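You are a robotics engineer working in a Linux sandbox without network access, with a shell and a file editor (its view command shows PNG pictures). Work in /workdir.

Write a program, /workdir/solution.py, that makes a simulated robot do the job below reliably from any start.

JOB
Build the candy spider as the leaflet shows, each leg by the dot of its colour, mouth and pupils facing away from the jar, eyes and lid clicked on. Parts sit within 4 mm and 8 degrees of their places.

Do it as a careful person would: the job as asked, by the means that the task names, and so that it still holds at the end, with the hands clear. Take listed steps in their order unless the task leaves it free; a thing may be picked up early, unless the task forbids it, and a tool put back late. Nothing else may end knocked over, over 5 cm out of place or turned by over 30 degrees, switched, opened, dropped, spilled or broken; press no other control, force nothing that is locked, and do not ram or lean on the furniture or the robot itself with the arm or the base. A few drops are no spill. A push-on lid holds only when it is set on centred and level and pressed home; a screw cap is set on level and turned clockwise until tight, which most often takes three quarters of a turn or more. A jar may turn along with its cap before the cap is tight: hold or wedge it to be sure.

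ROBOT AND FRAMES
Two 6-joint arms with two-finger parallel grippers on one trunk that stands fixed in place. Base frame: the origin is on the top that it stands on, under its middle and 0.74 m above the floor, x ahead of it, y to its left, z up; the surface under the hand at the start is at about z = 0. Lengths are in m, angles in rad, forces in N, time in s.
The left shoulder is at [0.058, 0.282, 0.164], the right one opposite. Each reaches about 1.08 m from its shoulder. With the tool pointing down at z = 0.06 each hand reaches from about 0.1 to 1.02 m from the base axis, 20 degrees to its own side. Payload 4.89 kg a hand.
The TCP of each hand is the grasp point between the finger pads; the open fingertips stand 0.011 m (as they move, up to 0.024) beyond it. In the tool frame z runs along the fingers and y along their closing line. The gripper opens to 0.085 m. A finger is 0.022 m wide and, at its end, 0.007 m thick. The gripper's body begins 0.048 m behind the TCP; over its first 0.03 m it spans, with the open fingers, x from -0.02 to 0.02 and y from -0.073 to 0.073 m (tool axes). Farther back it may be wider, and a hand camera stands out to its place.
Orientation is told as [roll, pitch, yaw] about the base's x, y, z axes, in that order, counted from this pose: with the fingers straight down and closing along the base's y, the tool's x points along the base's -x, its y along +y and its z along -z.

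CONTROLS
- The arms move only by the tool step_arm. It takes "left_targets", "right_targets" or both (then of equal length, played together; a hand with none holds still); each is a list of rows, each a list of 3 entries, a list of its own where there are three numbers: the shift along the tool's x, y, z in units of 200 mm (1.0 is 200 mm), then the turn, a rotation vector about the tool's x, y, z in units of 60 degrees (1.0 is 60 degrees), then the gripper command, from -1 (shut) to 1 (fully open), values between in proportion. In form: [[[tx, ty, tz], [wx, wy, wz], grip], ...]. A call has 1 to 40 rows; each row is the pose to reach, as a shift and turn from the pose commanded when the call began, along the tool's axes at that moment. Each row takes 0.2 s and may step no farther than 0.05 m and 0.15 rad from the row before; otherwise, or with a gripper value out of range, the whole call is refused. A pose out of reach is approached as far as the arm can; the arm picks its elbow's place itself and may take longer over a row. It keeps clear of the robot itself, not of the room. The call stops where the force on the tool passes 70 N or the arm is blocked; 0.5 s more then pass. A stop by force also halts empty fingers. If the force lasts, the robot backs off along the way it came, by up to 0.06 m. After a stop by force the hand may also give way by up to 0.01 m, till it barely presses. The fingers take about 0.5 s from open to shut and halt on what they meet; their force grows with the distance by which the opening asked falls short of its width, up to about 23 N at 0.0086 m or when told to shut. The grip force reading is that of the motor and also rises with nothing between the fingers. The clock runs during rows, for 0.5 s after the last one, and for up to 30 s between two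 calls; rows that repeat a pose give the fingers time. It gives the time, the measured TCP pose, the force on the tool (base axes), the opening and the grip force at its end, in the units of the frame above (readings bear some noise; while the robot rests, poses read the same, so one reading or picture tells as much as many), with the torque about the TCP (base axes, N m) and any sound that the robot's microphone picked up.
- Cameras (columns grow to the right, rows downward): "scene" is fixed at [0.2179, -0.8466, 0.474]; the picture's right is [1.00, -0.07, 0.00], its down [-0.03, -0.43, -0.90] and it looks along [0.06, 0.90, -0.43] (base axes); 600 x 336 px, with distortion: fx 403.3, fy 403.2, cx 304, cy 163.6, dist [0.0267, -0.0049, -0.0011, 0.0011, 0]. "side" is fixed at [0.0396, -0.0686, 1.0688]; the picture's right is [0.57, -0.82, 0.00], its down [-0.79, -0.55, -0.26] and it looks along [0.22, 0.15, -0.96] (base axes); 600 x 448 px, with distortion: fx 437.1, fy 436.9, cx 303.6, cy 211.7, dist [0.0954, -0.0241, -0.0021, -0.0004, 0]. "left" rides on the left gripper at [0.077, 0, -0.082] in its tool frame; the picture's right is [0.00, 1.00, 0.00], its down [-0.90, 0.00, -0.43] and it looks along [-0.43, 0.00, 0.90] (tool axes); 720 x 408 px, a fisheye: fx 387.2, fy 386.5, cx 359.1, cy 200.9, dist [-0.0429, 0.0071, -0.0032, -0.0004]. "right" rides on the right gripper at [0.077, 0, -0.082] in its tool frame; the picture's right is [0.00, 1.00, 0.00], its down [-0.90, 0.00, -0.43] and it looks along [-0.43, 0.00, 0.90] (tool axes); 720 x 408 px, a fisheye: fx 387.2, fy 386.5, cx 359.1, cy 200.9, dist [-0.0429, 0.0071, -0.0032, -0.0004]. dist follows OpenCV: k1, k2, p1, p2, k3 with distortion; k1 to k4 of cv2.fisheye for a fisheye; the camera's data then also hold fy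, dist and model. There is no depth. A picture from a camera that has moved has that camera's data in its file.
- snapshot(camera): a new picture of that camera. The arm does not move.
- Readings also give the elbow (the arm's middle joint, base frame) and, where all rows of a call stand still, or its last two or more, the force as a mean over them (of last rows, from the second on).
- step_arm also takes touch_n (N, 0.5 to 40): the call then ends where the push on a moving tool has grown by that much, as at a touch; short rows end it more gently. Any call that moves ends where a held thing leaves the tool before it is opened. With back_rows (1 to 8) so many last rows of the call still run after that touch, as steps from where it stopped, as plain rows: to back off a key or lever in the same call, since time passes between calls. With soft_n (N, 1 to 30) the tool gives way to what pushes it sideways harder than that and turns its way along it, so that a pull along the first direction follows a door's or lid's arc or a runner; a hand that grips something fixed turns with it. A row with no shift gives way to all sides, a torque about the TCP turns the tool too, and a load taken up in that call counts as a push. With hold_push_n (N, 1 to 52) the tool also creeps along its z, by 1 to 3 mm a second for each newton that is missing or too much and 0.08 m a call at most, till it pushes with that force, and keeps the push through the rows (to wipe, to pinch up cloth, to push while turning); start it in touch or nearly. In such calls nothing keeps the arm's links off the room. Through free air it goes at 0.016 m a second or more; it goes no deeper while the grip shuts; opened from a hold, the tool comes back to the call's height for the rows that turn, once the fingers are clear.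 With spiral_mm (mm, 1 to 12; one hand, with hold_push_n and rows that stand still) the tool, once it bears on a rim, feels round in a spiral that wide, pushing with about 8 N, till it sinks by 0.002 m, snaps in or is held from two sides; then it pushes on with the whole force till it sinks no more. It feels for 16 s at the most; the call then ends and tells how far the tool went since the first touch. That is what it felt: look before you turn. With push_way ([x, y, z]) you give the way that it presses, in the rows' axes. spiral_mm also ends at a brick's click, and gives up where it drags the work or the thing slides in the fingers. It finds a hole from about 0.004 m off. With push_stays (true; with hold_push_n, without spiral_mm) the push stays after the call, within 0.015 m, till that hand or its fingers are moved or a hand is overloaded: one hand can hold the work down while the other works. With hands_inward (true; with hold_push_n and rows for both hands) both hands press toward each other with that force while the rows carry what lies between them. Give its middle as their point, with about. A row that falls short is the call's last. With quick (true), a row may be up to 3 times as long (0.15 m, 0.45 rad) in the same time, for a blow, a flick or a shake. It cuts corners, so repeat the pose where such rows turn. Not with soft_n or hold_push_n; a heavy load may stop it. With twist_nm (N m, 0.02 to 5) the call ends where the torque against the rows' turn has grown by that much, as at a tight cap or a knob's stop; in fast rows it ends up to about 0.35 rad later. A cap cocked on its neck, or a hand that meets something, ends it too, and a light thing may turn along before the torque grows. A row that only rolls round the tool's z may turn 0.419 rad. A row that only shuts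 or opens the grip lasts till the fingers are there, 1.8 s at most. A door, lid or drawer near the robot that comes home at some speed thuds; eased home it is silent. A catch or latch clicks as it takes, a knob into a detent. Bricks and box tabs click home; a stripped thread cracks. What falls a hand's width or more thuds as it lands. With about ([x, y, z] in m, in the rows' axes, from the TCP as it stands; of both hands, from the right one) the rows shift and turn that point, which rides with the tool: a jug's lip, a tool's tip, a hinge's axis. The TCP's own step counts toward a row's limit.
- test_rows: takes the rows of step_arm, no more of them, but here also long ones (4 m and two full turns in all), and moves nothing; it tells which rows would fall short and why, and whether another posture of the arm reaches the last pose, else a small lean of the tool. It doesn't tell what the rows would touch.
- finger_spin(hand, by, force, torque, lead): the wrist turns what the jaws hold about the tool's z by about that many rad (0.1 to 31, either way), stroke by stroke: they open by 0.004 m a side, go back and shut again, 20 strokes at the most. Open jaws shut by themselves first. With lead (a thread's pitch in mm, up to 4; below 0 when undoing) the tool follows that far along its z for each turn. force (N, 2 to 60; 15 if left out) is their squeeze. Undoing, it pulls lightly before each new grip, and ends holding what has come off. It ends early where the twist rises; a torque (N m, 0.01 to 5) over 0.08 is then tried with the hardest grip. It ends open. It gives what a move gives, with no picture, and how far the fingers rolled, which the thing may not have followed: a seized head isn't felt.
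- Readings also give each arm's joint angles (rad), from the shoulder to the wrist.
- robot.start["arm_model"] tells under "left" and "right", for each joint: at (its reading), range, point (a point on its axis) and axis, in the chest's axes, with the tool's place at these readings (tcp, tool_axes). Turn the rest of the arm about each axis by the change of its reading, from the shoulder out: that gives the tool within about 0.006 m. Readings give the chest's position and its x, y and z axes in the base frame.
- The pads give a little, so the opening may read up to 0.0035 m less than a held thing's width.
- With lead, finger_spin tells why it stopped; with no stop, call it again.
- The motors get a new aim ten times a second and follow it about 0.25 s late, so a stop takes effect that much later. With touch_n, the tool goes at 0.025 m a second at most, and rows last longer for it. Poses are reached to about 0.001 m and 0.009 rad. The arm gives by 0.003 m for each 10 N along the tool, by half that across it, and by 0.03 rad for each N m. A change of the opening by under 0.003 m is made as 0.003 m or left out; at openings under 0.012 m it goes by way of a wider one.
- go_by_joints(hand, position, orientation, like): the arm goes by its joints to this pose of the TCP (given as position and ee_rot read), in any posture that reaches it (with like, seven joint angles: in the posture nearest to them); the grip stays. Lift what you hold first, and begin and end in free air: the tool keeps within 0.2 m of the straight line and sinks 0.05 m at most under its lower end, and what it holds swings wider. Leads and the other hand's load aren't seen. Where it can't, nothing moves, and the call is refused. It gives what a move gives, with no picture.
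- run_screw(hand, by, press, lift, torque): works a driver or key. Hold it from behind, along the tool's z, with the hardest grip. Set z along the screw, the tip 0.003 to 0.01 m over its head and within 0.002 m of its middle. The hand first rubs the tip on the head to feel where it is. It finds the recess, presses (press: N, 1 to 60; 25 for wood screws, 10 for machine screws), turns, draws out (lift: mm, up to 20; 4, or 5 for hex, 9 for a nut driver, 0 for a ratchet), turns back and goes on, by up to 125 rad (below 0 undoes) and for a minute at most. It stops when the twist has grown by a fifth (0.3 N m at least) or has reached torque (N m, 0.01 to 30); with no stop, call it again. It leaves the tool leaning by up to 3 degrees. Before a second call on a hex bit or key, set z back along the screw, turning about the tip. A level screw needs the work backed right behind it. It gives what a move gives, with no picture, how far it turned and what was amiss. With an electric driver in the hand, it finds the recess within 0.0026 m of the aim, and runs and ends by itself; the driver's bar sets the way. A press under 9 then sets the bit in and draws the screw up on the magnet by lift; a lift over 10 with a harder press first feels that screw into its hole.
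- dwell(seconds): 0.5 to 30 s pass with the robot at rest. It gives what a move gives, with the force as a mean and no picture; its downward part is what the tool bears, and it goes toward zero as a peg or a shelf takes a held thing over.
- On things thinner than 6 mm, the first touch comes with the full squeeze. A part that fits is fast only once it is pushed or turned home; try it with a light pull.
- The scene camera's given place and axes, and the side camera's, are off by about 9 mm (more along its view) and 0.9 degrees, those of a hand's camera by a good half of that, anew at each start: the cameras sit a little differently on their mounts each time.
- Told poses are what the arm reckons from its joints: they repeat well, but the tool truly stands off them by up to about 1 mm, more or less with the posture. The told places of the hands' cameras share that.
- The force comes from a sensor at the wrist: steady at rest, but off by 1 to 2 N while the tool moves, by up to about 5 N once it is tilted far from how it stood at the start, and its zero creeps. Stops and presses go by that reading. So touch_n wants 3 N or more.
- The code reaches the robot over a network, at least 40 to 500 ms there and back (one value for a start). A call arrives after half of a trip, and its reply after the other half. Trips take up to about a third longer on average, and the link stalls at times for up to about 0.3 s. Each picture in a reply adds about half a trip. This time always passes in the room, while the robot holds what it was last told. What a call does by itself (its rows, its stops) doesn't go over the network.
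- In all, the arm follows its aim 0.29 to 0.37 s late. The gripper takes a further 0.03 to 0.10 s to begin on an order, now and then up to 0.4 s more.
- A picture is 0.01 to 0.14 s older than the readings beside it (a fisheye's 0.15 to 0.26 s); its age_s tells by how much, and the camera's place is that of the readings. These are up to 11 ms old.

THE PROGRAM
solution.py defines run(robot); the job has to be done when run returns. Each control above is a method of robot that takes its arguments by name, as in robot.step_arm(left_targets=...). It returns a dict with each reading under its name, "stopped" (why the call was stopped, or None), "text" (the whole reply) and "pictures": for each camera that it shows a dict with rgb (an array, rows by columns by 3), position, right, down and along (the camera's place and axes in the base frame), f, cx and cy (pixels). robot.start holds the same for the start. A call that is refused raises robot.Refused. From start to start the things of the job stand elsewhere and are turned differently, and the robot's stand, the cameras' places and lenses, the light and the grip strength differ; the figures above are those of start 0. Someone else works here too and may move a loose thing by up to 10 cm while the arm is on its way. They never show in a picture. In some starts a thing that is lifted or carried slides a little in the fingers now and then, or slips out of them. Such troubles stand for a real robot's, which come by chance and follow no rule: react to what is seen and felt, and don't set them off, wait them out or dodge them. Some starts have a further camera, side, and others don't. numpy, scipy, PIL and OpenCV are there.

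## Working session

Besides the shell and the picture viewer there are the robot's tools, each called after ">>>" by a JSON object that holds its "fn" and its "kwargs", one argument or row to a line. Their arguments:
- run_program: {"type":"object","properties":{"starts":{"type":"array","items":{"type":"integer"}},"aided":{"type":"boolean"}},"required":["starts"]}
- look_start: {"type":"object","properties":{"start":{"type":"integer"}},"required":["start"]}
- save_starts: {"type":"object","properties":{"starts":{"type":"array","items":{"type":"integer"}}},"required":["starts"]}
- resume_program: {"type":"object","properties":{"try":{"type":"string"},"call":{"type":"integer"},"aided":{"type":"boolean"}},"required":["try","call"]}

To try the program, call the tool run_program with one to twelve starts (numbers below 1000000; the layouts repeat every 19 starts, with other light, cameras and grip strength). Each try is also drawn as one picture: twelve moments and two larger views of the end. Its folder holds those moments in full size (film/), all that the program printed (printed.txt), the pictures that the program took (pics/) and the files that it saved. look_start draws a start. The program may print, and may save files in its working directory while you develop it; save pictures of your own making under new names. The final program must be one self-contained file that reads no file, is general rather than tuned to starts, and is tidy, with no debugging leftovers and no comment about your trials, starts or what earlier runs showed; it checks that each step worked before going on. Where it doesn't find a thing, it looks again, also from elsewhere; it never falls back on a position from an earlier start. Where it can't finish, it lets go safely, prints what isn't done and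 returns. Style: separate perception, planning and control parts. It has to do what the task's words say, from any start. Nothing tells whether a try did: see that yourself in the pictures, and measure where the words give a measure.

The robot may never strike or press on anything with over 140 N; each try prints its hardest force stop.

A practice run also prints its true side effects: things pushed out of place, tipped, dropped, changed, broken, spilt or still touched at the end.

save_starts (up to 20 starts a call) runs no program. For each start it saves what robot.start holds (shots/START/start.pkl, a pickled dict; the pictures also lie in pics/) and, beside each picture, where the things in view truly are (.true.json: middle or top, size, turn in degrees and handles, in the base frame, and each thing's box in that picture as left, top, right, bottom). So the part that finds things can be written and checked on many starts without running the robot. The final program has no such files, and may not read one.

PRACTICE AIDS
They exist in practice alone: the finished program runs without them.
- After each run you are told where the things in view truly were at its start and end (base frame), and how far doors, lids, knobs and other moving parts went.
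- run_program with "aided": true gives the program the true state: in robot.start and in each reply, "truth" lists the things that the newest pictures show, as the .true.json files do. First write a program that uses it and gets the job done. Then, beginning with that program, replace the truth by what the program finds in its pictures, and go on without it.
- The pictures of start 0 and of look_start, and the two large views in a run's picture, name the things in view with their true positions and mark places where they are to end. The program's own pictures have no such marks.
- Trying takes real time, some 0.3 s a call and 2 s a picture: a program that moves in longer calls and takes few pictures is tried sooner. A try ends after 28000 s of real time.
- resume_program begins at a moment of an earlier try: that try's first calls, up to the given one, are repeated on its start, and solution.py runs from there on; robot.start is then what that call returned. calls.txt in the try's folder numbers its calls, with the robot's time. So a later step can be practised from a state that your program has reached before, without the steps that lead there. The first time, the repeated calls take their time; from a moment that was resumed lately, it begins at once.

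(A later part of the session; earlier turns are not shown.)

```bash
cd /workdir && ls && wc -l src/* dev/*.py && cat build.sh py && cat src/1_geometry.py src/2_models.py
```

```text
build.sh
dev
layouts.txt
pics
py
runs
shots
solution.py
src
start0
v
    99 src/1_geometry.py
   226 src/2_models.py
   386 src/3_perception.py
   224 src/4_planning.py
    88 src/5_control.py
    35 dev/base.py
    51 dev/cal1.py
    17 dev/cal2.py
    29 dev/cal3.py
    28 dev/cam.py
    41 dev/collect.py
   117 dev/core.py
    35 dev/data.py
   155 dev/exp_phys1.py
    38 dev/kin.py
  1023 dev/spider.py
     9 dev/t_cal.py
    24 dev/view.py
  2625 total
#!/bin/bash
# build.sh [extra files]: spider.py is the clean program; solution.py gets the extras appended
cd /workdir; cat src/[0-9]_*.py > dev/spider.py; cat dev/spider.py "$@" > solution.py
#!/bin/bash
PYTHONPATH=/workdir/dev:$PYTHONPATH exec python "$@"
"""Build the candy spider: jar, lid, short legs, long legs, head and eyes, in the leaflet's order.

Perception fits solid models of the parts to the hand cameras' pictures. Planning chooses views,
grips and paths that keep clear of the scene and of the robot. Control moves the hands and fits
each part by touch, and the job checks each step before the next.
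"""
import functools
import itertools
from dataclasses import dataclass, field

import cv2
import numpy as np
from scipy.optimize import least_squares
from scipy.spatial import ConvexHull, cKDTree
from scipy.spatial.transform import Rotation

# ----------------------------------------------------------------------------------------------
# Geometry: poses are 4 x 4 matrices, in m and rad
# ----------------------------------------------------------------------------------------------

MM = 0.001
X, Y, Z = np.eye(3)
DOWN = np.diag([-1.0, 1.0, -1.0])


def norm(v):
    return np.linalg.norm(v, axis=-1)


def unit(v):
    return v / (norm(v)[..., None] + 1e-12)


def rot(vector):
    return Rotation.from_rotvec(vector).as_matrix()


def rotvec(matrix):
    return Rotation.from_matrix(matrix).as_rotvec()


def pose(axes=None, place=(0, 0, 0)):
    result = np.eye(4)
    result[:3, 3] = place
    if axes is not None:
        result[:3, :3] = axes
    return result


def inv(frame):
    return pose(frame[:3, :3].T, -frame[:3, :3].T @ frame[:3, 3])


def apply(frame, points):
    return np.asarray(points) @ frame[:3, :3].T + frame[:3, 3]


def shifted(frame, by):
    return pose(frame[:3, :3], frame[:3, 3] + by)


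def twist(values):
    return pose(rot(values[3:6]), values[:3])


def gap(a, b):
    """Distance and angle between two poses."""
    return norm(a[:3, 3] - b[:3, 3]), norm(rotvec(a[:3, :3].T @ b[:3, :3]))


def swing(a, b):
    """Rotation vector of the least turn from direction a to direction b."""
    axis = np.cross(a, b)
    return unit(axis) * np.arctan2(norm(axis), a @ b)


def heading(azimuth, tilt=np.pi / 2):
    """Direction that leans from the vertical by tilt, toward azimuth."""
    return np.array([np.cos(azimuth) * np.sin(tilt), np.sin(azimuth) * np.sin(tilt), np.cos(tilt)])


def tilt_of(frame):
    return np.arccos(np.clip(frame[2, 2], -1, 1))


def levelled(frame):
    """The upright pose nearest to frame."""
    return pose(rot(swing(frame[:3, 2], Z)) @ frame[:3, :3], frame[:3, 3])


def circle(count):
    return np.arange(count) * 2 * np.pi / count


def spread_directions(count):
    heights = 1 - (2 * np.arange(count) + 1) / count
    return heading(np.arange(count) * np.pi * (3 - np.sqrt(5)), np.arccos(heights)).T


# ----------------------------------------------------------------------------------------------
# Models of the kit and the gripper: convex pieces of one colour each, drawn in mm
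# ----------------------------------------------------------------------------------------------

DARK, PURPLE, ORANGE, WHITE, HOLLOW, RED, GREEN, CANDY, GLASS, OTHER = range(10)
SIGHTS = spread_directions(120)
BOARD_TOP = 0.006
BODY_TOP = 0.028


def lathe(profile, at=(0, 0, 0), axis=Z, sides=24):
    """Corners of a solid of revolution, from (radius, height) pairs."""
    points = np.array([r * heading(a) + h * Z for r, h in profile for a in circle(sides)])
    return points @ rot(swing(Z, unit(np.asarray(axis, float)))).T + at


def rod(a, b, radius):
    return lathe([(radius, 0), (radius, norm(b - a))], a, b - a, 12)


def ball(at, radius):
    return spread_directions(30) * radius * 1.03 + at


def box(low, high):
    return np.array(list(itertools.product(*zip(low, high))), float)


class Model:
    """A solid made of convex pieces, given as (corners, colour)."""

    def __init__(self, pieces):
        self.hulls = [ConvexHull(corners * MM) for corners, _ in pieces]
        self.corners = [hull.points[hull.vertices] for hull in self.hulls]
        self.colours = np.array([colour for _, colour in pieces])
        planes = [np.unique(hull.equations.round(6), axis=0) for hull in self.hulls]
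        self.planes = np.vstack(planes)
        self.starts = np.cumsum([0] + [len(p) for p in planes[:-1]])
        self.outline = np.vstack(self.corners)
        self.middle = (self.outline.min(0) + self.outline.max(0)) / 2
        self.radius = norm(self.outline - self.middle).max()

    def depths(self, origin, rays):
        """How far each ray runs to each piece (inf where it misses)."""
        slope = rays @ self.planes[:, :3].T + 1e-12
        reach = -(origin @ self.planes[:, :3].T + self.planes[:, 3]) / slope
        enter = np.maximum.reduceat(np.where(slope < 0, reach, -np.inf), self.starts, axis=1)
        leave = np.minimum.reduceat(np.where(slope > 0, reach, np.inf), self.starts, axis=1)
        return np.where((enter < leave) & (leave > 0), enter, np.inf)

    def scatter(self, index, count):
        """Points spread evenly over one piece, with their normals."""
        hull, random = self.hulls[index], np.random.default_rng(index)
        faces = hull.points[hull.simplices]
        areas = np.cumsum(norm(np.cross(faces[:, 1] - faces[:, 0], faces[:, 2] - faces[:, 0])))
        chosen = np.searchsorted(areas, (np.arange(count) + 0.5) / count * areas[-1])
        mix = random.dirichlet(np.ones(3), count)
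        return np.einsum('ij,ijk->ik', mix, faces[chosen]), hull.equations[chosen, :3]

    def skin(self):
        """Surface points, close enough together to stand for the solid in clearance checks."""
        points = [self.scatter(i, int(hull.area / (4 * MM) ** 2) + 1)[0] for i, hull in enumerate(self.hulls)]
        points = np.vstack(points + self.corners)
        return points[np.unique((points / (3 * MM)).round(), axis=0, return_index=True)[1]]

    def tree(self):
        return cKDTree(self.skin)

    def spots(self):
        """Sample points, their colours, and the area that each shows toward each of SIGHTS."""
        points, colours, shown = [], [], []
        for i in range(len(self.hulls)):
            count = int(np.clip(self.hulls[i].area / (7 * MM) ** 2, 14, 90))
            spots, normals = self.scatter(i, count)
            facing = np.maximum(SIGHTS @ normals.T, 0) * self.hulls[i].area / count
            for row, sight in zip(facing, SIGHTS):
                row *= np.isinf(self.depths(spots + 0.05 * MM * normals, np.tile(sight, (count, 1))).min(1))
            keep = facing.any(0)
            points.append(spots[keep])
            colours += [self.colours[i]] * keep.sum()
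            shown.append(facing[:, keep])
        return np.vstack(points), np.array(colours), np.hstack(shown)


@dataclass(eq=False)
class Grip:
    """A way to hold a part: the point between the pads, the closing line, the way the fingers point."""
    point: np.ndarray
    closing: np.ndarray
    pointing: np.ndarray
    width: float
    depth: float
    cost: float = 0.0

    def tool(self):
        """The tool's pose in the part's frame."""
        axes = np.column_stack([np.cross(self.closing, self.pointing), self.closing, self.pointing])
        return pose(axes, self.point - self.pointing * (fingertip(self.width) - self.depth))


@dataclass(eq=False)
class Kind:
    """A sort of part. Its z is up and its x to the front (or outward) as it sits in the spider."""
    name: str
    model: Model
    grips: list = field(default_factory=list)
    lies_on: np.ndarray = field(default_factory=lambda: spread_directions(80))
    round: bool = False
    stands: bool = True
    stroke: float = 0.0
    clicks: bool = False


def fingertip(opening):
    """How far the fingertips stand beyond the TCP."""
    return np.interp(opening, [0.022, 0.04, 0.06, 0.085], [0.024, 0.0225, 0.019, 0.011])


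@functools.lru_cache(None)
def gripper_boxes(opening_mm):
    """Low and high corners of boxes that hold the gripper, in the tool frame."""
    tip, half = fingertip(opening_mm * MM) / MM, opening_mm / 2
    boxes = [[(-20, -43, -100), (20, 43, -48)], [(-38, -38, -160), (38, 38, -100)],
             [(-55, -20, -120), (-30, 20, -83)], [(63, -15, -115), (100, 15, -86)]]
    for x, near, far, back, front in ((11, half, half + 7.5, 40, 4), (8, half, half + 7.5, 40, 0),
                                      (8, half, half + 13.5, 40, 6), (16, half - 2, half + 34, 65, 40),
                                      (18, 0, max(half + 34, 66), 105, 62)):
        boxes += [[(-x, near, tip - back), (x, far, tip - front)], [(-x, -far, tip - back), (x, -near, tip - front)]]
    return np.array(boxes) * MM


@functools.lru_cache(None)
def gripper_model(opening_mm):
    return Model([(box(low / MM, high / MM), OTHER) for low, high in gripper_boxes(opening_mm)])


def grips_about(point, closing, best, width, depths, pitches, cost=0.0):
    """Grips along one closing line, with the fingers pointing along best or pitched away from it."""
    return [Grip(np.array(point) * MM, closing, rot(closing * pitch) @ best, width * MM, depth * MM,
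                 cost + abs(pitch) + 0.15 * rank)
            for pitch in pitches for rank, depth in enumerate(depths)]


def waist_grips(height, width, depths):
    """Grips across the waist of a round part, from every side."""
    return [grip for azimuth in circle(24) for grip in grips_about(
        (0, 0, height), heading(azimuth), -Z, width, depths, np.radians(np.arange(-165, 181, 15)))]


def make_leg(name, colour, knee, bend, foot):
    joints = [np.array([u, 0.0, z]) for u, z in ((0, 12), knee, bend, foot)]
    pieces = [(box((-3.7, -3.7, -15), (3.7, 3.7, 0)), DARK),
              (lathe([(6.2, 0), (6.2, 12), (5.2, 15.2), (2.5, 17.5)], sides=16), DARK),
              (lathe([(11, -6), (11, 6)], joints[1], Y), colour), (ball(joints[3], 4.6), DARK)]
    grips = []
    for side in (Y, -Y):
        grips += grips_about(joints[1], side, -Z, 12, [13], np.radians([0, -15, 15, -30, 30]), 0.1 * (side[1] > 0))
    for a, b in zip(joints, joints[1:]):
        pieces += [(rod(a, a + 0.48 * (b - a), 4.7), colour), (rod(a + 0.62 * (b - a), b, 4.7), colour),
                   (rod(a + 0.48 * (b - a), a + 0.62 * (b - a), 4.9), DARK)]
    for a, b, share in ((*joints[2:], 0.6), (*joints[1:3], 0.7), (*joints[:2], 0.35)):
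        across = np.cross(unit(b - a), Y)
        for closing, pointing in itertools.product((across, -across), (Y, -Y)):
            grips += grips_about(a + share * (b - a), closing, pointing, 9.6, [4], np.radians([0, -15, 15]), 2.0)
    return Kind(name, Model(pieces), grips, np.array([Y, -Y]), stands=False, stroke=0.015)


def make_head():
    pieces = [(lathe([(12, 0), (20.5, 8), (24, 17), (24, 25.5), (19.5, 35.5), (10, 41.5)], sides=32), PURPLE),
              (box((-4.8, -4.8, -15), (4.8, 4.8, 0)), DARK)]
    for side in (-1, 1):
        pieces += [(lathe([(5.3, 34), (5.3, 44.5)], (3, 12.5 * side, 0), sides=16), DARK),
                   (lathe([(2.8, 44.5), (2.8, 52), (2, 53)], (3, 12.5 * side, 0), sides=12), DARK)]
    for azimuth, height in ((0, 18), (-0.6, 21.5), (0.6, 21.5)):
        pieces.append((lathe([(2.8, 23.5), (2.8, 24.3)], Z * height, heading(azimuth), 8), RED))
    return Kind('head', Model(pieces), waist_grips(21, 48, [13, 8]), stroke=0.015)


def make_eye():
    pieces = [(lathe([(5, 0), (8.8, 3.2), (11, 7.5), (11, 14.5), (8.8, 18.8), (4.8, 21.2), (0, 22)]), WHITE),
              (lathe([(5.8, 9.6), (4, 10.9), (0, 11.5)], Z * 11, X, 16), DARK),
              (lathe([(3.9, -0.1), (3.9, 1)], sides=16), HOLLOW)]
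    return Kind('eye', Model(pieces), waist_grips(11, 22, [6.5, 3]), stroke=0.008, clicks=True)


def make_jar():
    pieces = [(lathe([(19.5, 0), (19.5, 22)], sides=32), CANDY), (lathe([(19.5, 66), (19.5, 76)], sides=32), GLASS),
              (lathe([(19.5, 19.5), (29, 32), (29, 56), (19.5, 68)], sides=32), CANDY)]
    return Kind('jar', Model(pieces), waist_grips(44, 58, [12, 7]), round=True, stroke=0.016)


def make_lid():
    pieces = [(lathe([(23, 0), (23, 15)], sides=32), DARK), (lathe([(2.5, 14), (2.5, 15.1)], sides=12), WHITE)]
    return Kind('lid', Model(pieces), waist_grips(8, 46, [5]), round=True, stroke=0.009, clicks=True)


LEG_PLACES = [(np.radians(angle), ORANGE if abs(abs(angle) - 90) < 30 else PURPLE)
              for angle in (-73, -107, 73, 107, 39, -39, 141, -141)]


def make_body():
    pieces = [(lathe([(radius, -22), (radius, 0)], (x, 0, 0), sides=48), DARK)
              for x, radius in ((0, 51), (78.5, 40), (-62.5, 26.5))]
    pieces += [(lathe([(3.5, -1), (3.5, 0.1)], 25.5 * heading(azimuth), sides=16), colour)
               for azimuth, colour in LEG_PLACES]
    return Kind('body', Model(pieces))


def make_fixtures():
    """The stands and the leaflet, about the middle of the leg stands on the table's top."""
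    stands = [box((x - 10, y - 10, 6), (x + 10, y + 10, 26)) for x in (-90, -30, 30, 90) for y in (-184, 184)]
    stands += [box((-68, 343, 6), (-44, 367, 26))]
    stands += [lathe([(6.5, 6), (6.5, 22), (3, 30)], (x, 355, 0), sides=12) for x in (17, 72)]
    leaflet = np.array([(x, y, z) for x, z in ((190, 0), (384, 268), (400, 0)) for y in (-260, 290)], float)
    return [Model([(corners, OTHER)]) for corners in stands], Model([(leaflet, OTHER)])


BODY, JAR, LID, HEAD, EYE = make_body(), make_jar(), make_lid(), make_head(), make_eye()
LEGS = {ORANGE: make_leg('orange leg', ORANGE, (28, 46.5), (57, 18), (70.5, -16)),
        PURPLE: make_leg('purple leg', PURPLE, (37, 59.6), (73.5, 23), (90.8, -15.8))}
STANDS, LEAFLET = make_fixtures()
```

```bash
cd /workdir && cat src/3_perception.py
```

```text
# ----------------------------------------------------------------------------------------------
# Perception
# ----------------------------------------------------------------------------------------------

NOMINAL_MOUNT = pose(rot([-0.3485, -0.3488, 1.5432]), [0.0769, 0.0, -0.0814])


@dataclass(eq=False)
class Thing:
    """A part at a known pose."""
    kind: Kind
    pose: np.ndarray
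    seated: bool = False

    @property
    def middle(self):
        return apply(self.pose, self.kind.model.middle)


class Scene:
    """What is known to be where."""

    def __init__(self):
        self.things = []
        self.board = None

    def solids(self, skip=()):
        """(model, pose) of every part and fixture."""
        found = [(thing.kind.model, thing.pose) for thing in self.things if thing not in skip]
        if self.board is not None:
            found += [(model, self.board) for model in STANDS + [LEAFLET]]
        return found

    def floor(self, points, margin=0.0):
        """Height of the board or the table under points."""
        if self.board is None:
            return np.full(np.shape(points)[:-1], BOARD_TOP)
        local = apply(inv(self.board), points)
        return BOARD_TOP * ((abs(local[..., 0] - 0.02) < 0.16 + margin) & (abs(local[..., 1]) < 0.43 + margin))


class Camera:
    """A hand's fisheye camera: its place on the tool and its colour balance."""

    def __init__(self):
        self.mount = NOMINAL_MOUNT.copy()
        self.balance = None


class View:
    """One picture of a hand camera, with the grippers as they stood in it."""

    def __init__(self, picture, camera, tool, grippers):
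        self.rgb, self.camera, self.tool, self.grippers = picture['rgb'], camera, tool, grippers
        self.focal = np.array([picture['f'], picture['fy']])
        self.centre = np.array([picture['cx'], picture['cy']])
        self.bend = np.r_[np.asarray(picture['dist'])[::-1], 1.0]
        self.size = np.array(self.rgb.shape[1::-1])
        self.maps = {}

    @property
    def pose(self):
        return self.tool @ self.camera.mount

    def project(self, points, frame=None):
        """Pixels of points in the base frame, seen from this view's pose or from frame."""
        local = apply(inv(self.pose if frame is None else frame), points)
        off_axis = norm(local[..., :2]) + 1e-12
        angle = np.arctan2(off_axis, local[..., 2])
        scale = angle * np.polyval(self.bend, np.minimum(angle, 1.3) ** 2) / off_axis
        return local[..., :2] * scale[..., None] * self.focal + self.centre

    def rays(self, pixels):
        flat = (pixels - self.centre) / self.focal
        bent = angle = norm(flat) + 1e-12
        for _ in range(6):
            angle = bent / np.polyval(self.bend, angle ** 2)
        local = np.concatenate([flat * (np.sin(angle) / bent)[..., None], np.cos(angle)[..., None]], -1)
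        return local @ self.pose[:3, :3].T

    def shows(self, pixels, border=2):
        return ((pixels > border) & (pixels < self.size - 1 - border)).all(-1)

    def image(self):
        """The picture, smoothed and scaled so that the lit board is about 1 in each channel."""
        image = cv2.GaussianBlur(self.rgb.astype(np.float32), (0, 0), 0.7) / self.camera.balance
        return image / np.percentile(image[:300:4, ::4].mean(2), 75).astype(np.float32)

    def likeness(self, colour):
        """For each pixel, from 0 to 1, how well it passes for the colour."""
        if colour not in self.maps:
            self.maps[colour] = self.classify(colour).astype(np.float32)
        return self.maps[colour]

    def classify(self, colour):
        red, green, blue = np.log(self.image + 0.06).transpose(2, 0, 1)
        warm, cold, light = red - green, blue - green, self.image.max(2)
        if colour == PURPLE:
            return ramp(cold, 0.22, 0.42) * ramp(warm, 0.0, 0.1)
        if colour == ORANGE:
            return ramp(warm + 0.5 * cold, 0.15, 0.27) * ramp(cold, 0.04, -0.06) * ramp(light, 0.2, 0.35)
        if colour == RED:
            return ramp(warm, 0.45, 0.7) * ramp(cold, 0.3, 0.15) * ramp(cold, -0.25, -0.1)
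        if colour == DARK:
            grey = ramp(np.hypot(warm, cold - 0.1), 0.36, 0.22)
            return ramp(self.image[..., 0] - np.clip(cold, 0, 0.25), 0.56, 0.34) * grey
        if colour == GREEN:
            return ramp(-warm, 0.04, 0.12) * ramp(-cold, 0.0, 0.08) * ramp(light, 0.25, 0.4)
        if colour == CANDY:
            return ramp(self.gaudiness(warm, cold), 0.025, 0.05)
        if colour == GLASS:
            return 1 - self.likeness(CANDY)
        around = cv2.morphologyEx(light, cv2.MORPH_CLOSE, np.ones((33, 33), np.uint8))
        hollow = ramp(light / (around + 0.01), 0.85, 0.6)
        return hollow if colour == HOLLOW else 1 - hollow

    def gaudiness(self, warm, cold):
        """The spread of hues round each pixel, in the direction in which it is least."""
        size = 0.006 * self.focal[0] / max(self.pose[2, 3] - 0.04, 0.15)

        def mean(values):
            return cv2.GaussianBlur(values, (0, 0), size)

        warm, cold = warm * (self.image.max(2) > 0.3), cold * (self.image.max(2) > 0.3)
        a, b = mean(warm * warm) - mean(warm) ** 2, mean(cold * cold) - mean(cold) ** 2
        c = mean(warm * cold) - mean(warm) * mean(cold)
        return np.sqrt(np.maximum((a + b) / 2 - np.hypot((a - b) / 2, c), 0))

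    def uncovered(self, solids):
        """1 for the pixels that show neither a gripper nor any of the solids, else 0."""
        mask = np.ones(self.rgb.shape[:2], np.uint8)
        for model, frame in self.grippers + list(solids):
            for corners in model.corners:
                points = apply(frame, corners)
                if len(points) <= 8:
                    points = np.vstack([points, ((points[:, None] + points) / 2).reshape(-1, 3)])
                points = points[unit(points - self.pose[:3, 3]) @ self.pose[:3, 2] > 0.25]
                if len(points) > 2:
                    cv2.fillConvexPoly(mask, cv2.convexHull(self.project(points).round().astype(np.int32)), 0)
        return cv2.erode(mask, np.ones((5, 5), np.uint8), borderValue=0).astype(np.float32)


def ramp(values, low, high):
    return np.clip((values - low) / (high - low), 0, 1)


def sample(image, pixels):
    """Values of an image at an array of pixels (rows by columns by 2)."""
    return cv2.remap(image, pixels.astype(np.float32), None, cv2.INTER_LINEAR, borderMode=cv2.BORDER_REPLICATE)


def table_grid(x, y, z, step):
    """Points of a level rectangle, rows along x and columns along y."""
    return np.stack(np.meshgrid(np.arange(*x, step), np.arange(*y, step), [z], indexing='ij'), -1)[:, :, 0]


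def balance_colours(views):
    """Take the board, which fills the middle of the table, as each camera's grey."""
    grid = table_grid((0.22, 0.48), (-0.3, 0.3), BOARD_TOP, 0.01)
    for camera in {view.camera for view in views}:
        seen = [(view.rgb, view.project(grid)) for view in views if view.camera is camera]
        colours = np.vstack([sample(rgb, pixels)[views[0].shows(pixels)] for rgb, pixels in seen]).astype(np.float32)
        colours = colours[(colours.mean(1) > np.percentile(colours.mean(1), 40)) & (colours.max(1) < 253)]
        camera.balance = np.median(colours / colours.mean(1, keepdims=True), axis=0)


class ColourScore:
    """Rates many poses of a model at once by how much of it lies on pixels of the right colours."""

    def __init__(self, model, views, solids):
        self.model, self.views = model, views
        self.points, self.colours, shown = model.spots
        shares = {colour: shown[:, self.colours == colour].sum() / shown.sum() for colour in set(self.colours)}
        self.shown = shown / np.sqrt([shares[colour] for colour in self.colours])
        self.shown /= self.shown.sum(1).mean()
        self.masks = [view.uncovered(solids) for view in views]
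        self.maps = [{colour: (2 * cv2.GaussianBlur(view.likeness(colour), (0, 0), 1.0) - 1) * mask for colour in shares}
                     for view, mask in zip(views, self.masks)]

    def __call__(self, poses):
        points = self.points @ poses[:, :3, :3].transpose(0, 2, 1) + poses[:, None, :3, 3]
        total = np.zeros(len(poses))
        for view, maps in zip(self.views, self.maps):
            sight = np.einsum('hji,hj->hi', poses[:, :3, :3], view.pose[:3, 3] - points.mean(1))
            weights, pixels = self.shown[(sight @ SIGHTS.T).argmax(1)], view.project(points)
            for colour, image in maps.items():
                own = self.colours == colour
                total += (weights[:, own] * sample(image, pixels[:, own])).sum(1)
        return total / len(self.views)


def jostled(poses, middle, shift, turn, random):
    """Each of the poses, moved at random about the model's middle by about shift and turn (per axis)."""
    moved = poses.copy()
    moved[:, :3, :3] = rot(random.normal(size=(len(poses), 3)) * turn) @ poses[:, :3, :3]
    moved[:, :3, 3] += (poses[:, :3, :3] - moved[:, :3, :3]) @ middle + random.normal(size=(len(poses), 3)) * shift
    return moved


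def resting_poses(kind, place, floor, spread, count, upright, random):
    """Random poses in which a part might rest on the floor, with its middle near place."""
    downs = [-Z] if upright else kind.lies_on
    axes = np.array([rot(swing(down, -Z)) for down in downs])
    heights = floor - (axes[:, 2] @ kind.model.outline.T).min(1)
    chosen = random.integers(len(axes), size=count)
    poses = np.tile(np.eye(4), (count, 1, 1))
    poses[:, :3, :3] = rot(random.uniform(0, 2 * np.pi, (count, 1)) * Z) @ axes[chosen]
    poses[:, :3, 3] = place + random.uniform(-spread, spread, (count, 3)) - poses[:, :3, :3] @ kind.model.middle
    poses[:, 2, 3] = heights[chosen]
    return poses


def climb(score, poses, keep, shift, turn):
    """The best few distinct ones of the poses, each moved uphill on the score; the best first."""
    model, random = score.model, np.random.default_rng(0)
    landmarks, best = model.outline[::max(len(model.outline) // 12, 1)], []
    for candidate in poses[np.argsort(-score(poses))[:200]]:
        if len(best) < keep and all(norm(apply(candidate, landmarks) - apply(other, landmarks)).max() > 0.5 * model.radius
                                    for other in best):
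            best.append(candidate)
    best, rows = np.array(best), np.arange(len(best))
    for scale in 0.75 ** np.arange(8):
        tries = jostled(np.repeat(best, 30, axis=0), model.middle, shift * scale, turn * scale, random)
        tries[::30] = best
        values = score(tries).reshape(-1, 30)
        best = tries[rows * 30 + values.argmax(1)]
    return best[np.argsort(-values.max(1))]


class Outline:
    """The visible outline of a model's pieces in one view, and the picture's edges across it."""

    def __init__(self, view, model, frame, solids, reach):
        self.view = view
        self.points, self.normals, pieces = self.trace(model, frame)
        self.pixels = view.project(apply(frame, self.points))
        keep = view.shows(self.pixels, 4) & self.visible(model, frame, solids, pieces)
        self.points, self.normals, self.pixels = self.points[keep], self.normals[keep], self.pixels[keep]
        self.colours = model.colours[pieces[keep]]
        self.offsets = np.arange(-4 * int(reach), 4 * int(reach) + 1) / 4
        self.edges = self.find_edges() if keep.any() else np.zeros((0, len(self.offsets)))

    def trace(self, model, frame):
        points, normals, pieces = [], [], []
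        for index, corners in enumerate(model.corners):
            pixels = self.view.project(apply(frame, corners))
            ring = cv2.convexHull(pixels.astype(np.float32), returnPoints=False)[:, 0]
            sides = pixels[np.roll(ring, -1)] - pixels[ring]
            lengths = norm(sides) + 1e-9
            ends = np.cumsum(lengths)
            count = int(np.clip(ends[-1] / 2.5, 8, 150))
            marks = (np.arange(count) + 0.5) / count * ends[-1]
            side = np.searchsorted(ends, marks)
            back = ((ends[side] - marks) / lengths[side])[:, None]
            points.append(corners[ring[side]] * back + corners[np.roll(ring, -1)[side]] * (1 - back))
            normals.append(unit(sides[side][:, ::-1] * (1, -1)))
            pieces += [index] * count
        return np.vstack(points), np.vstack(normals), np.array(pieces)

    def visible(self, model, frame, solids, pieces):
        """Whether each point is in sight and borders on another colour."""
        origin = self.view.pose[:3, 3]
        inner, outer = (self.view.rays(self.pixels + self.normals * step) for step in (-0.7, 1.5))
        own, beside = (model.depths(apply(inv(frame), origin), rays @ frame[:3, :3]) for rays in (inner, outer))
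        distance = norm(apply(frame, self.points) - origin)
        keep = (own.argmin(1) == pieces) & (np.isinf(beside.min(1)) | (model.colours[beside.argmin(1)] != model.colours[pieces]))
        for other, place in self.view.grippers + list(solids):
            middle = apply(place, other.middle) - origin
            near = np.flatnonzero(keep & (norm(np.cross(inner, middle)) < other.radius + 2 * MM))
            for rays in (inner, outer) if len(near) else ():
                keep[near] &= other.depths(apply(inv(place), origin), rays[near] @ place[:3, :3]).min(1) > distance[near]
        return keep

    def find_edges(self):
        """For each point and offset, from 0 to 1, how likely the piece's edge lies there."""
        steps = np.arange(self.offsets[0] - 3, self.offsets[-1] + 3.1, 0.25)
        lines = self.pixels[:, None] + self.normals[:, None] * steps[:, None]
        shades = np.sqrt(sample(self.view.image, lines))
        contrast = norm(shades[:, 6:] - shades[:, :-6])[:, 8:-8]
        middle = contrast[:, 1:-1]
        edges = (middle > contrast[:, :-2]) * (middle >= contrast[:, 2:]) * middle ** 2 / (middle ** 2 + 0.022 ** 2)
        for colour in set(self.colours) - {CANDY, GLASS, WHITE}:
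            own = self.colours == colour
            like = sample(self.view.likeness(colour), lines[own])
            strongest = cv2.dilate(middle[own], np.ones((1, 25), np.uint8))
            edges[own] *= np.clip(0.1 + 1.5 * (like[:, 3:-21] - like[:, 21:-3]), 0, 1) * middle[own] / (strongest + 1e-6)
        return edges

    def slopes(self, frame, pivot):
        """How far each point moves across the outline (px) for each of six small moves about pivot."""
        moves = [pivot @ twist(step) @ inv(pivot) @ frame for step in np.eye(6) * 1e-4]
        return np.column_stack([((self.view.project(apply(moved, self.points)) - self.pixels) * self.normals).sum(1) / 1e-4
                                for moved in moves])

    def match(self, expected, blur):
        """The offset of the edge near each expected offset, and the trust in it."""
        weights = self.edges * np.exp(-0.5 * ((self.offsets - expected[:, None]) / blur) ** 2)
        mass = weights.sum(1) + 1e-9
        return weights @ self.offsets / mass, np.minimum(mass, 1.0)


def best_shift(outlines, slopes, ranges):
    """The shift within ranges (per axis) that lays the outlines on the most edges."""
    axes = [np.linspace(-size, size, 2 * int(min(size / MM, 7)) + 1) * (size >= MM) for size in ranges]
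    shifts = np.array(list(itertools.product(*axes)))
    total = np.zeros(len(shifts))
    for outline, slope in zip(outlines, slopes):
        spread = np.minimum(outline.edges @ np.exp(-0.5 * ((outline.offsets[:, None] - outline.offsets) / 1.3) ** 2), 1)
        columns = ((slope[::2, :3] @ shifts.T - outline.offsets[0]) * 4).round().astype(int)
        total += np.take_along_axis(spread[::2], columns.clip(0, len(outline.offsets) - 1), 1).sum(0)
    return shifts[np.argmax(total * (1 - 0.05 * norm(shifts / np.maximum(ranges, MM)) ** 2))]


@dataclass
class Fit:
    """A fitted pose, and the share of its outline that lies on edges."""
    pose: np.ndarray
    support: float
    outlines: list


def fit_edges(model, start, views, solids, slack, axes=None):
    """Move a model from start till its outline lies on the pictures' edges.

    slack tells how far start may be off, along and about axes (those of the base if left out).
    """
    slack, frame, moved = np.array(slack, float), start, np.zeros(6)
    scale = max(view.focal[0] / norm(view.pose[:3, 3] - apply(start, model.middle)) for view in views)
    wide = np.clip(1.3 * scale * slack[:3].max(), 6, 24)
    for reach, blurs in ((wide, (2.5, 2.0, 2.0, 1.5, 1.5)), (5, (2.0, 1.5, 1.5, 1.2, 1.0)), (3, (1.0, 1.0, 0.8, 0.8))):
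        pivot = pose(axes, apply(frame, model.middle))
        outlines = [Outline(view, model, frame, solids, reach) for view in views]
        slopes = [outline.slopes(frame, pivot) for outline in outlines]
        step = np.r_[best_shift(outlines, slopes, slack[:3]) if reach > 5 else np.zeros(3), 0, 0, 0]
        for blur in blurs:
            offsets, trust = np.hstack([outline.match(slope @ step, blur) for outline, slope in zip(outlines, slopes)])
            weighted = np.vstack(slopes).T * trust * 0.5
            step = np.linalg.solve(weighted @ np.vstack(slopes) + np.diag(slack ** -2), weighted @ offsets - moved / slack ** 2)
        frame, moved = pivot @ twist(step) @ inv(pivot) @ frame, moved + step
    return Fit(frame, trust.sum() / (len(trust) + 10), outlines)


def level_slack(shift, turn, height=0.5 * MM):
    """The slack of a part that stands upright at a known height."""
    return shift, shift, height, 0.004, 0.004, turn


def free_slack(shift, turn):
    return shift, shift, shift, turn, turn, turn


def calibrate(camera, views, body):
    """Find the camera's true place on its tool from views of the body's dots; gives the body's pose."""
    matches, random = [], np.random.default_rng(0)
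    for view in views:
        score = ColourScore(BODY.model, [view], [])
        guesses = jostled(np.tile(body, (400, 1, 1)), 0 * Z, (0.012, 0.012, 0), 0.03 * Z, random)
        guess = climb(score, guesses, 2, np.array([3, 3, 6]) * MM, 0.02 * Z)[0]
        fit = fit_edges(BODY.model, guess, [view], [], (3 * MM, 3 * MM, 5 * MM, 0.02, 0.02, 0.05))
        outline = Outline(view, BODY.model, fit.pose, [], 3)
        offsets, trust = outline.match(np.zeros(len(outline.points)), 1.0)
        dots = outline.colours != DARK
        if dots.sum() > 40 and trust[dots].mean() > 0.4:
            found = outline.pixels + outline.normals * offsets[:, None]
            matches.append((view, outline.points[dots], outline.normals[dots], found[dots], np.sqrt(trust[dots])))
    if len(matches) < 5:
        return None

    def placed(values):
        return pose(rot(Z * values[9]), values[6:9])

    def misses(values):
        mount = NOMINAL_MOUNT @ twist(values[:6])
        rows = [((view.project(apply(placed(values), points), view.tool @ mount) - found) * normals).sum(1) * trust
                for view, points, normals, found, trust in matches]
        return np.concatenate(rows + [[(values[8] - BODY_TOP) / (0.3 * MM)]])

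    values = np.r_[np.zeros(6), body[:3, 3], np.arctan2(body[1, 0], body[0, 0])]
    for loss in ('linear', 'soft_l1'):
        values = least_squares(misses, values, x_scale=MM, loss=loss, f_scale=0.5).x
    camera.mount = NOMINAL_MOUNT @ twist(values[:6])
    camera.misses = misses(values)
    return placed(values)
```

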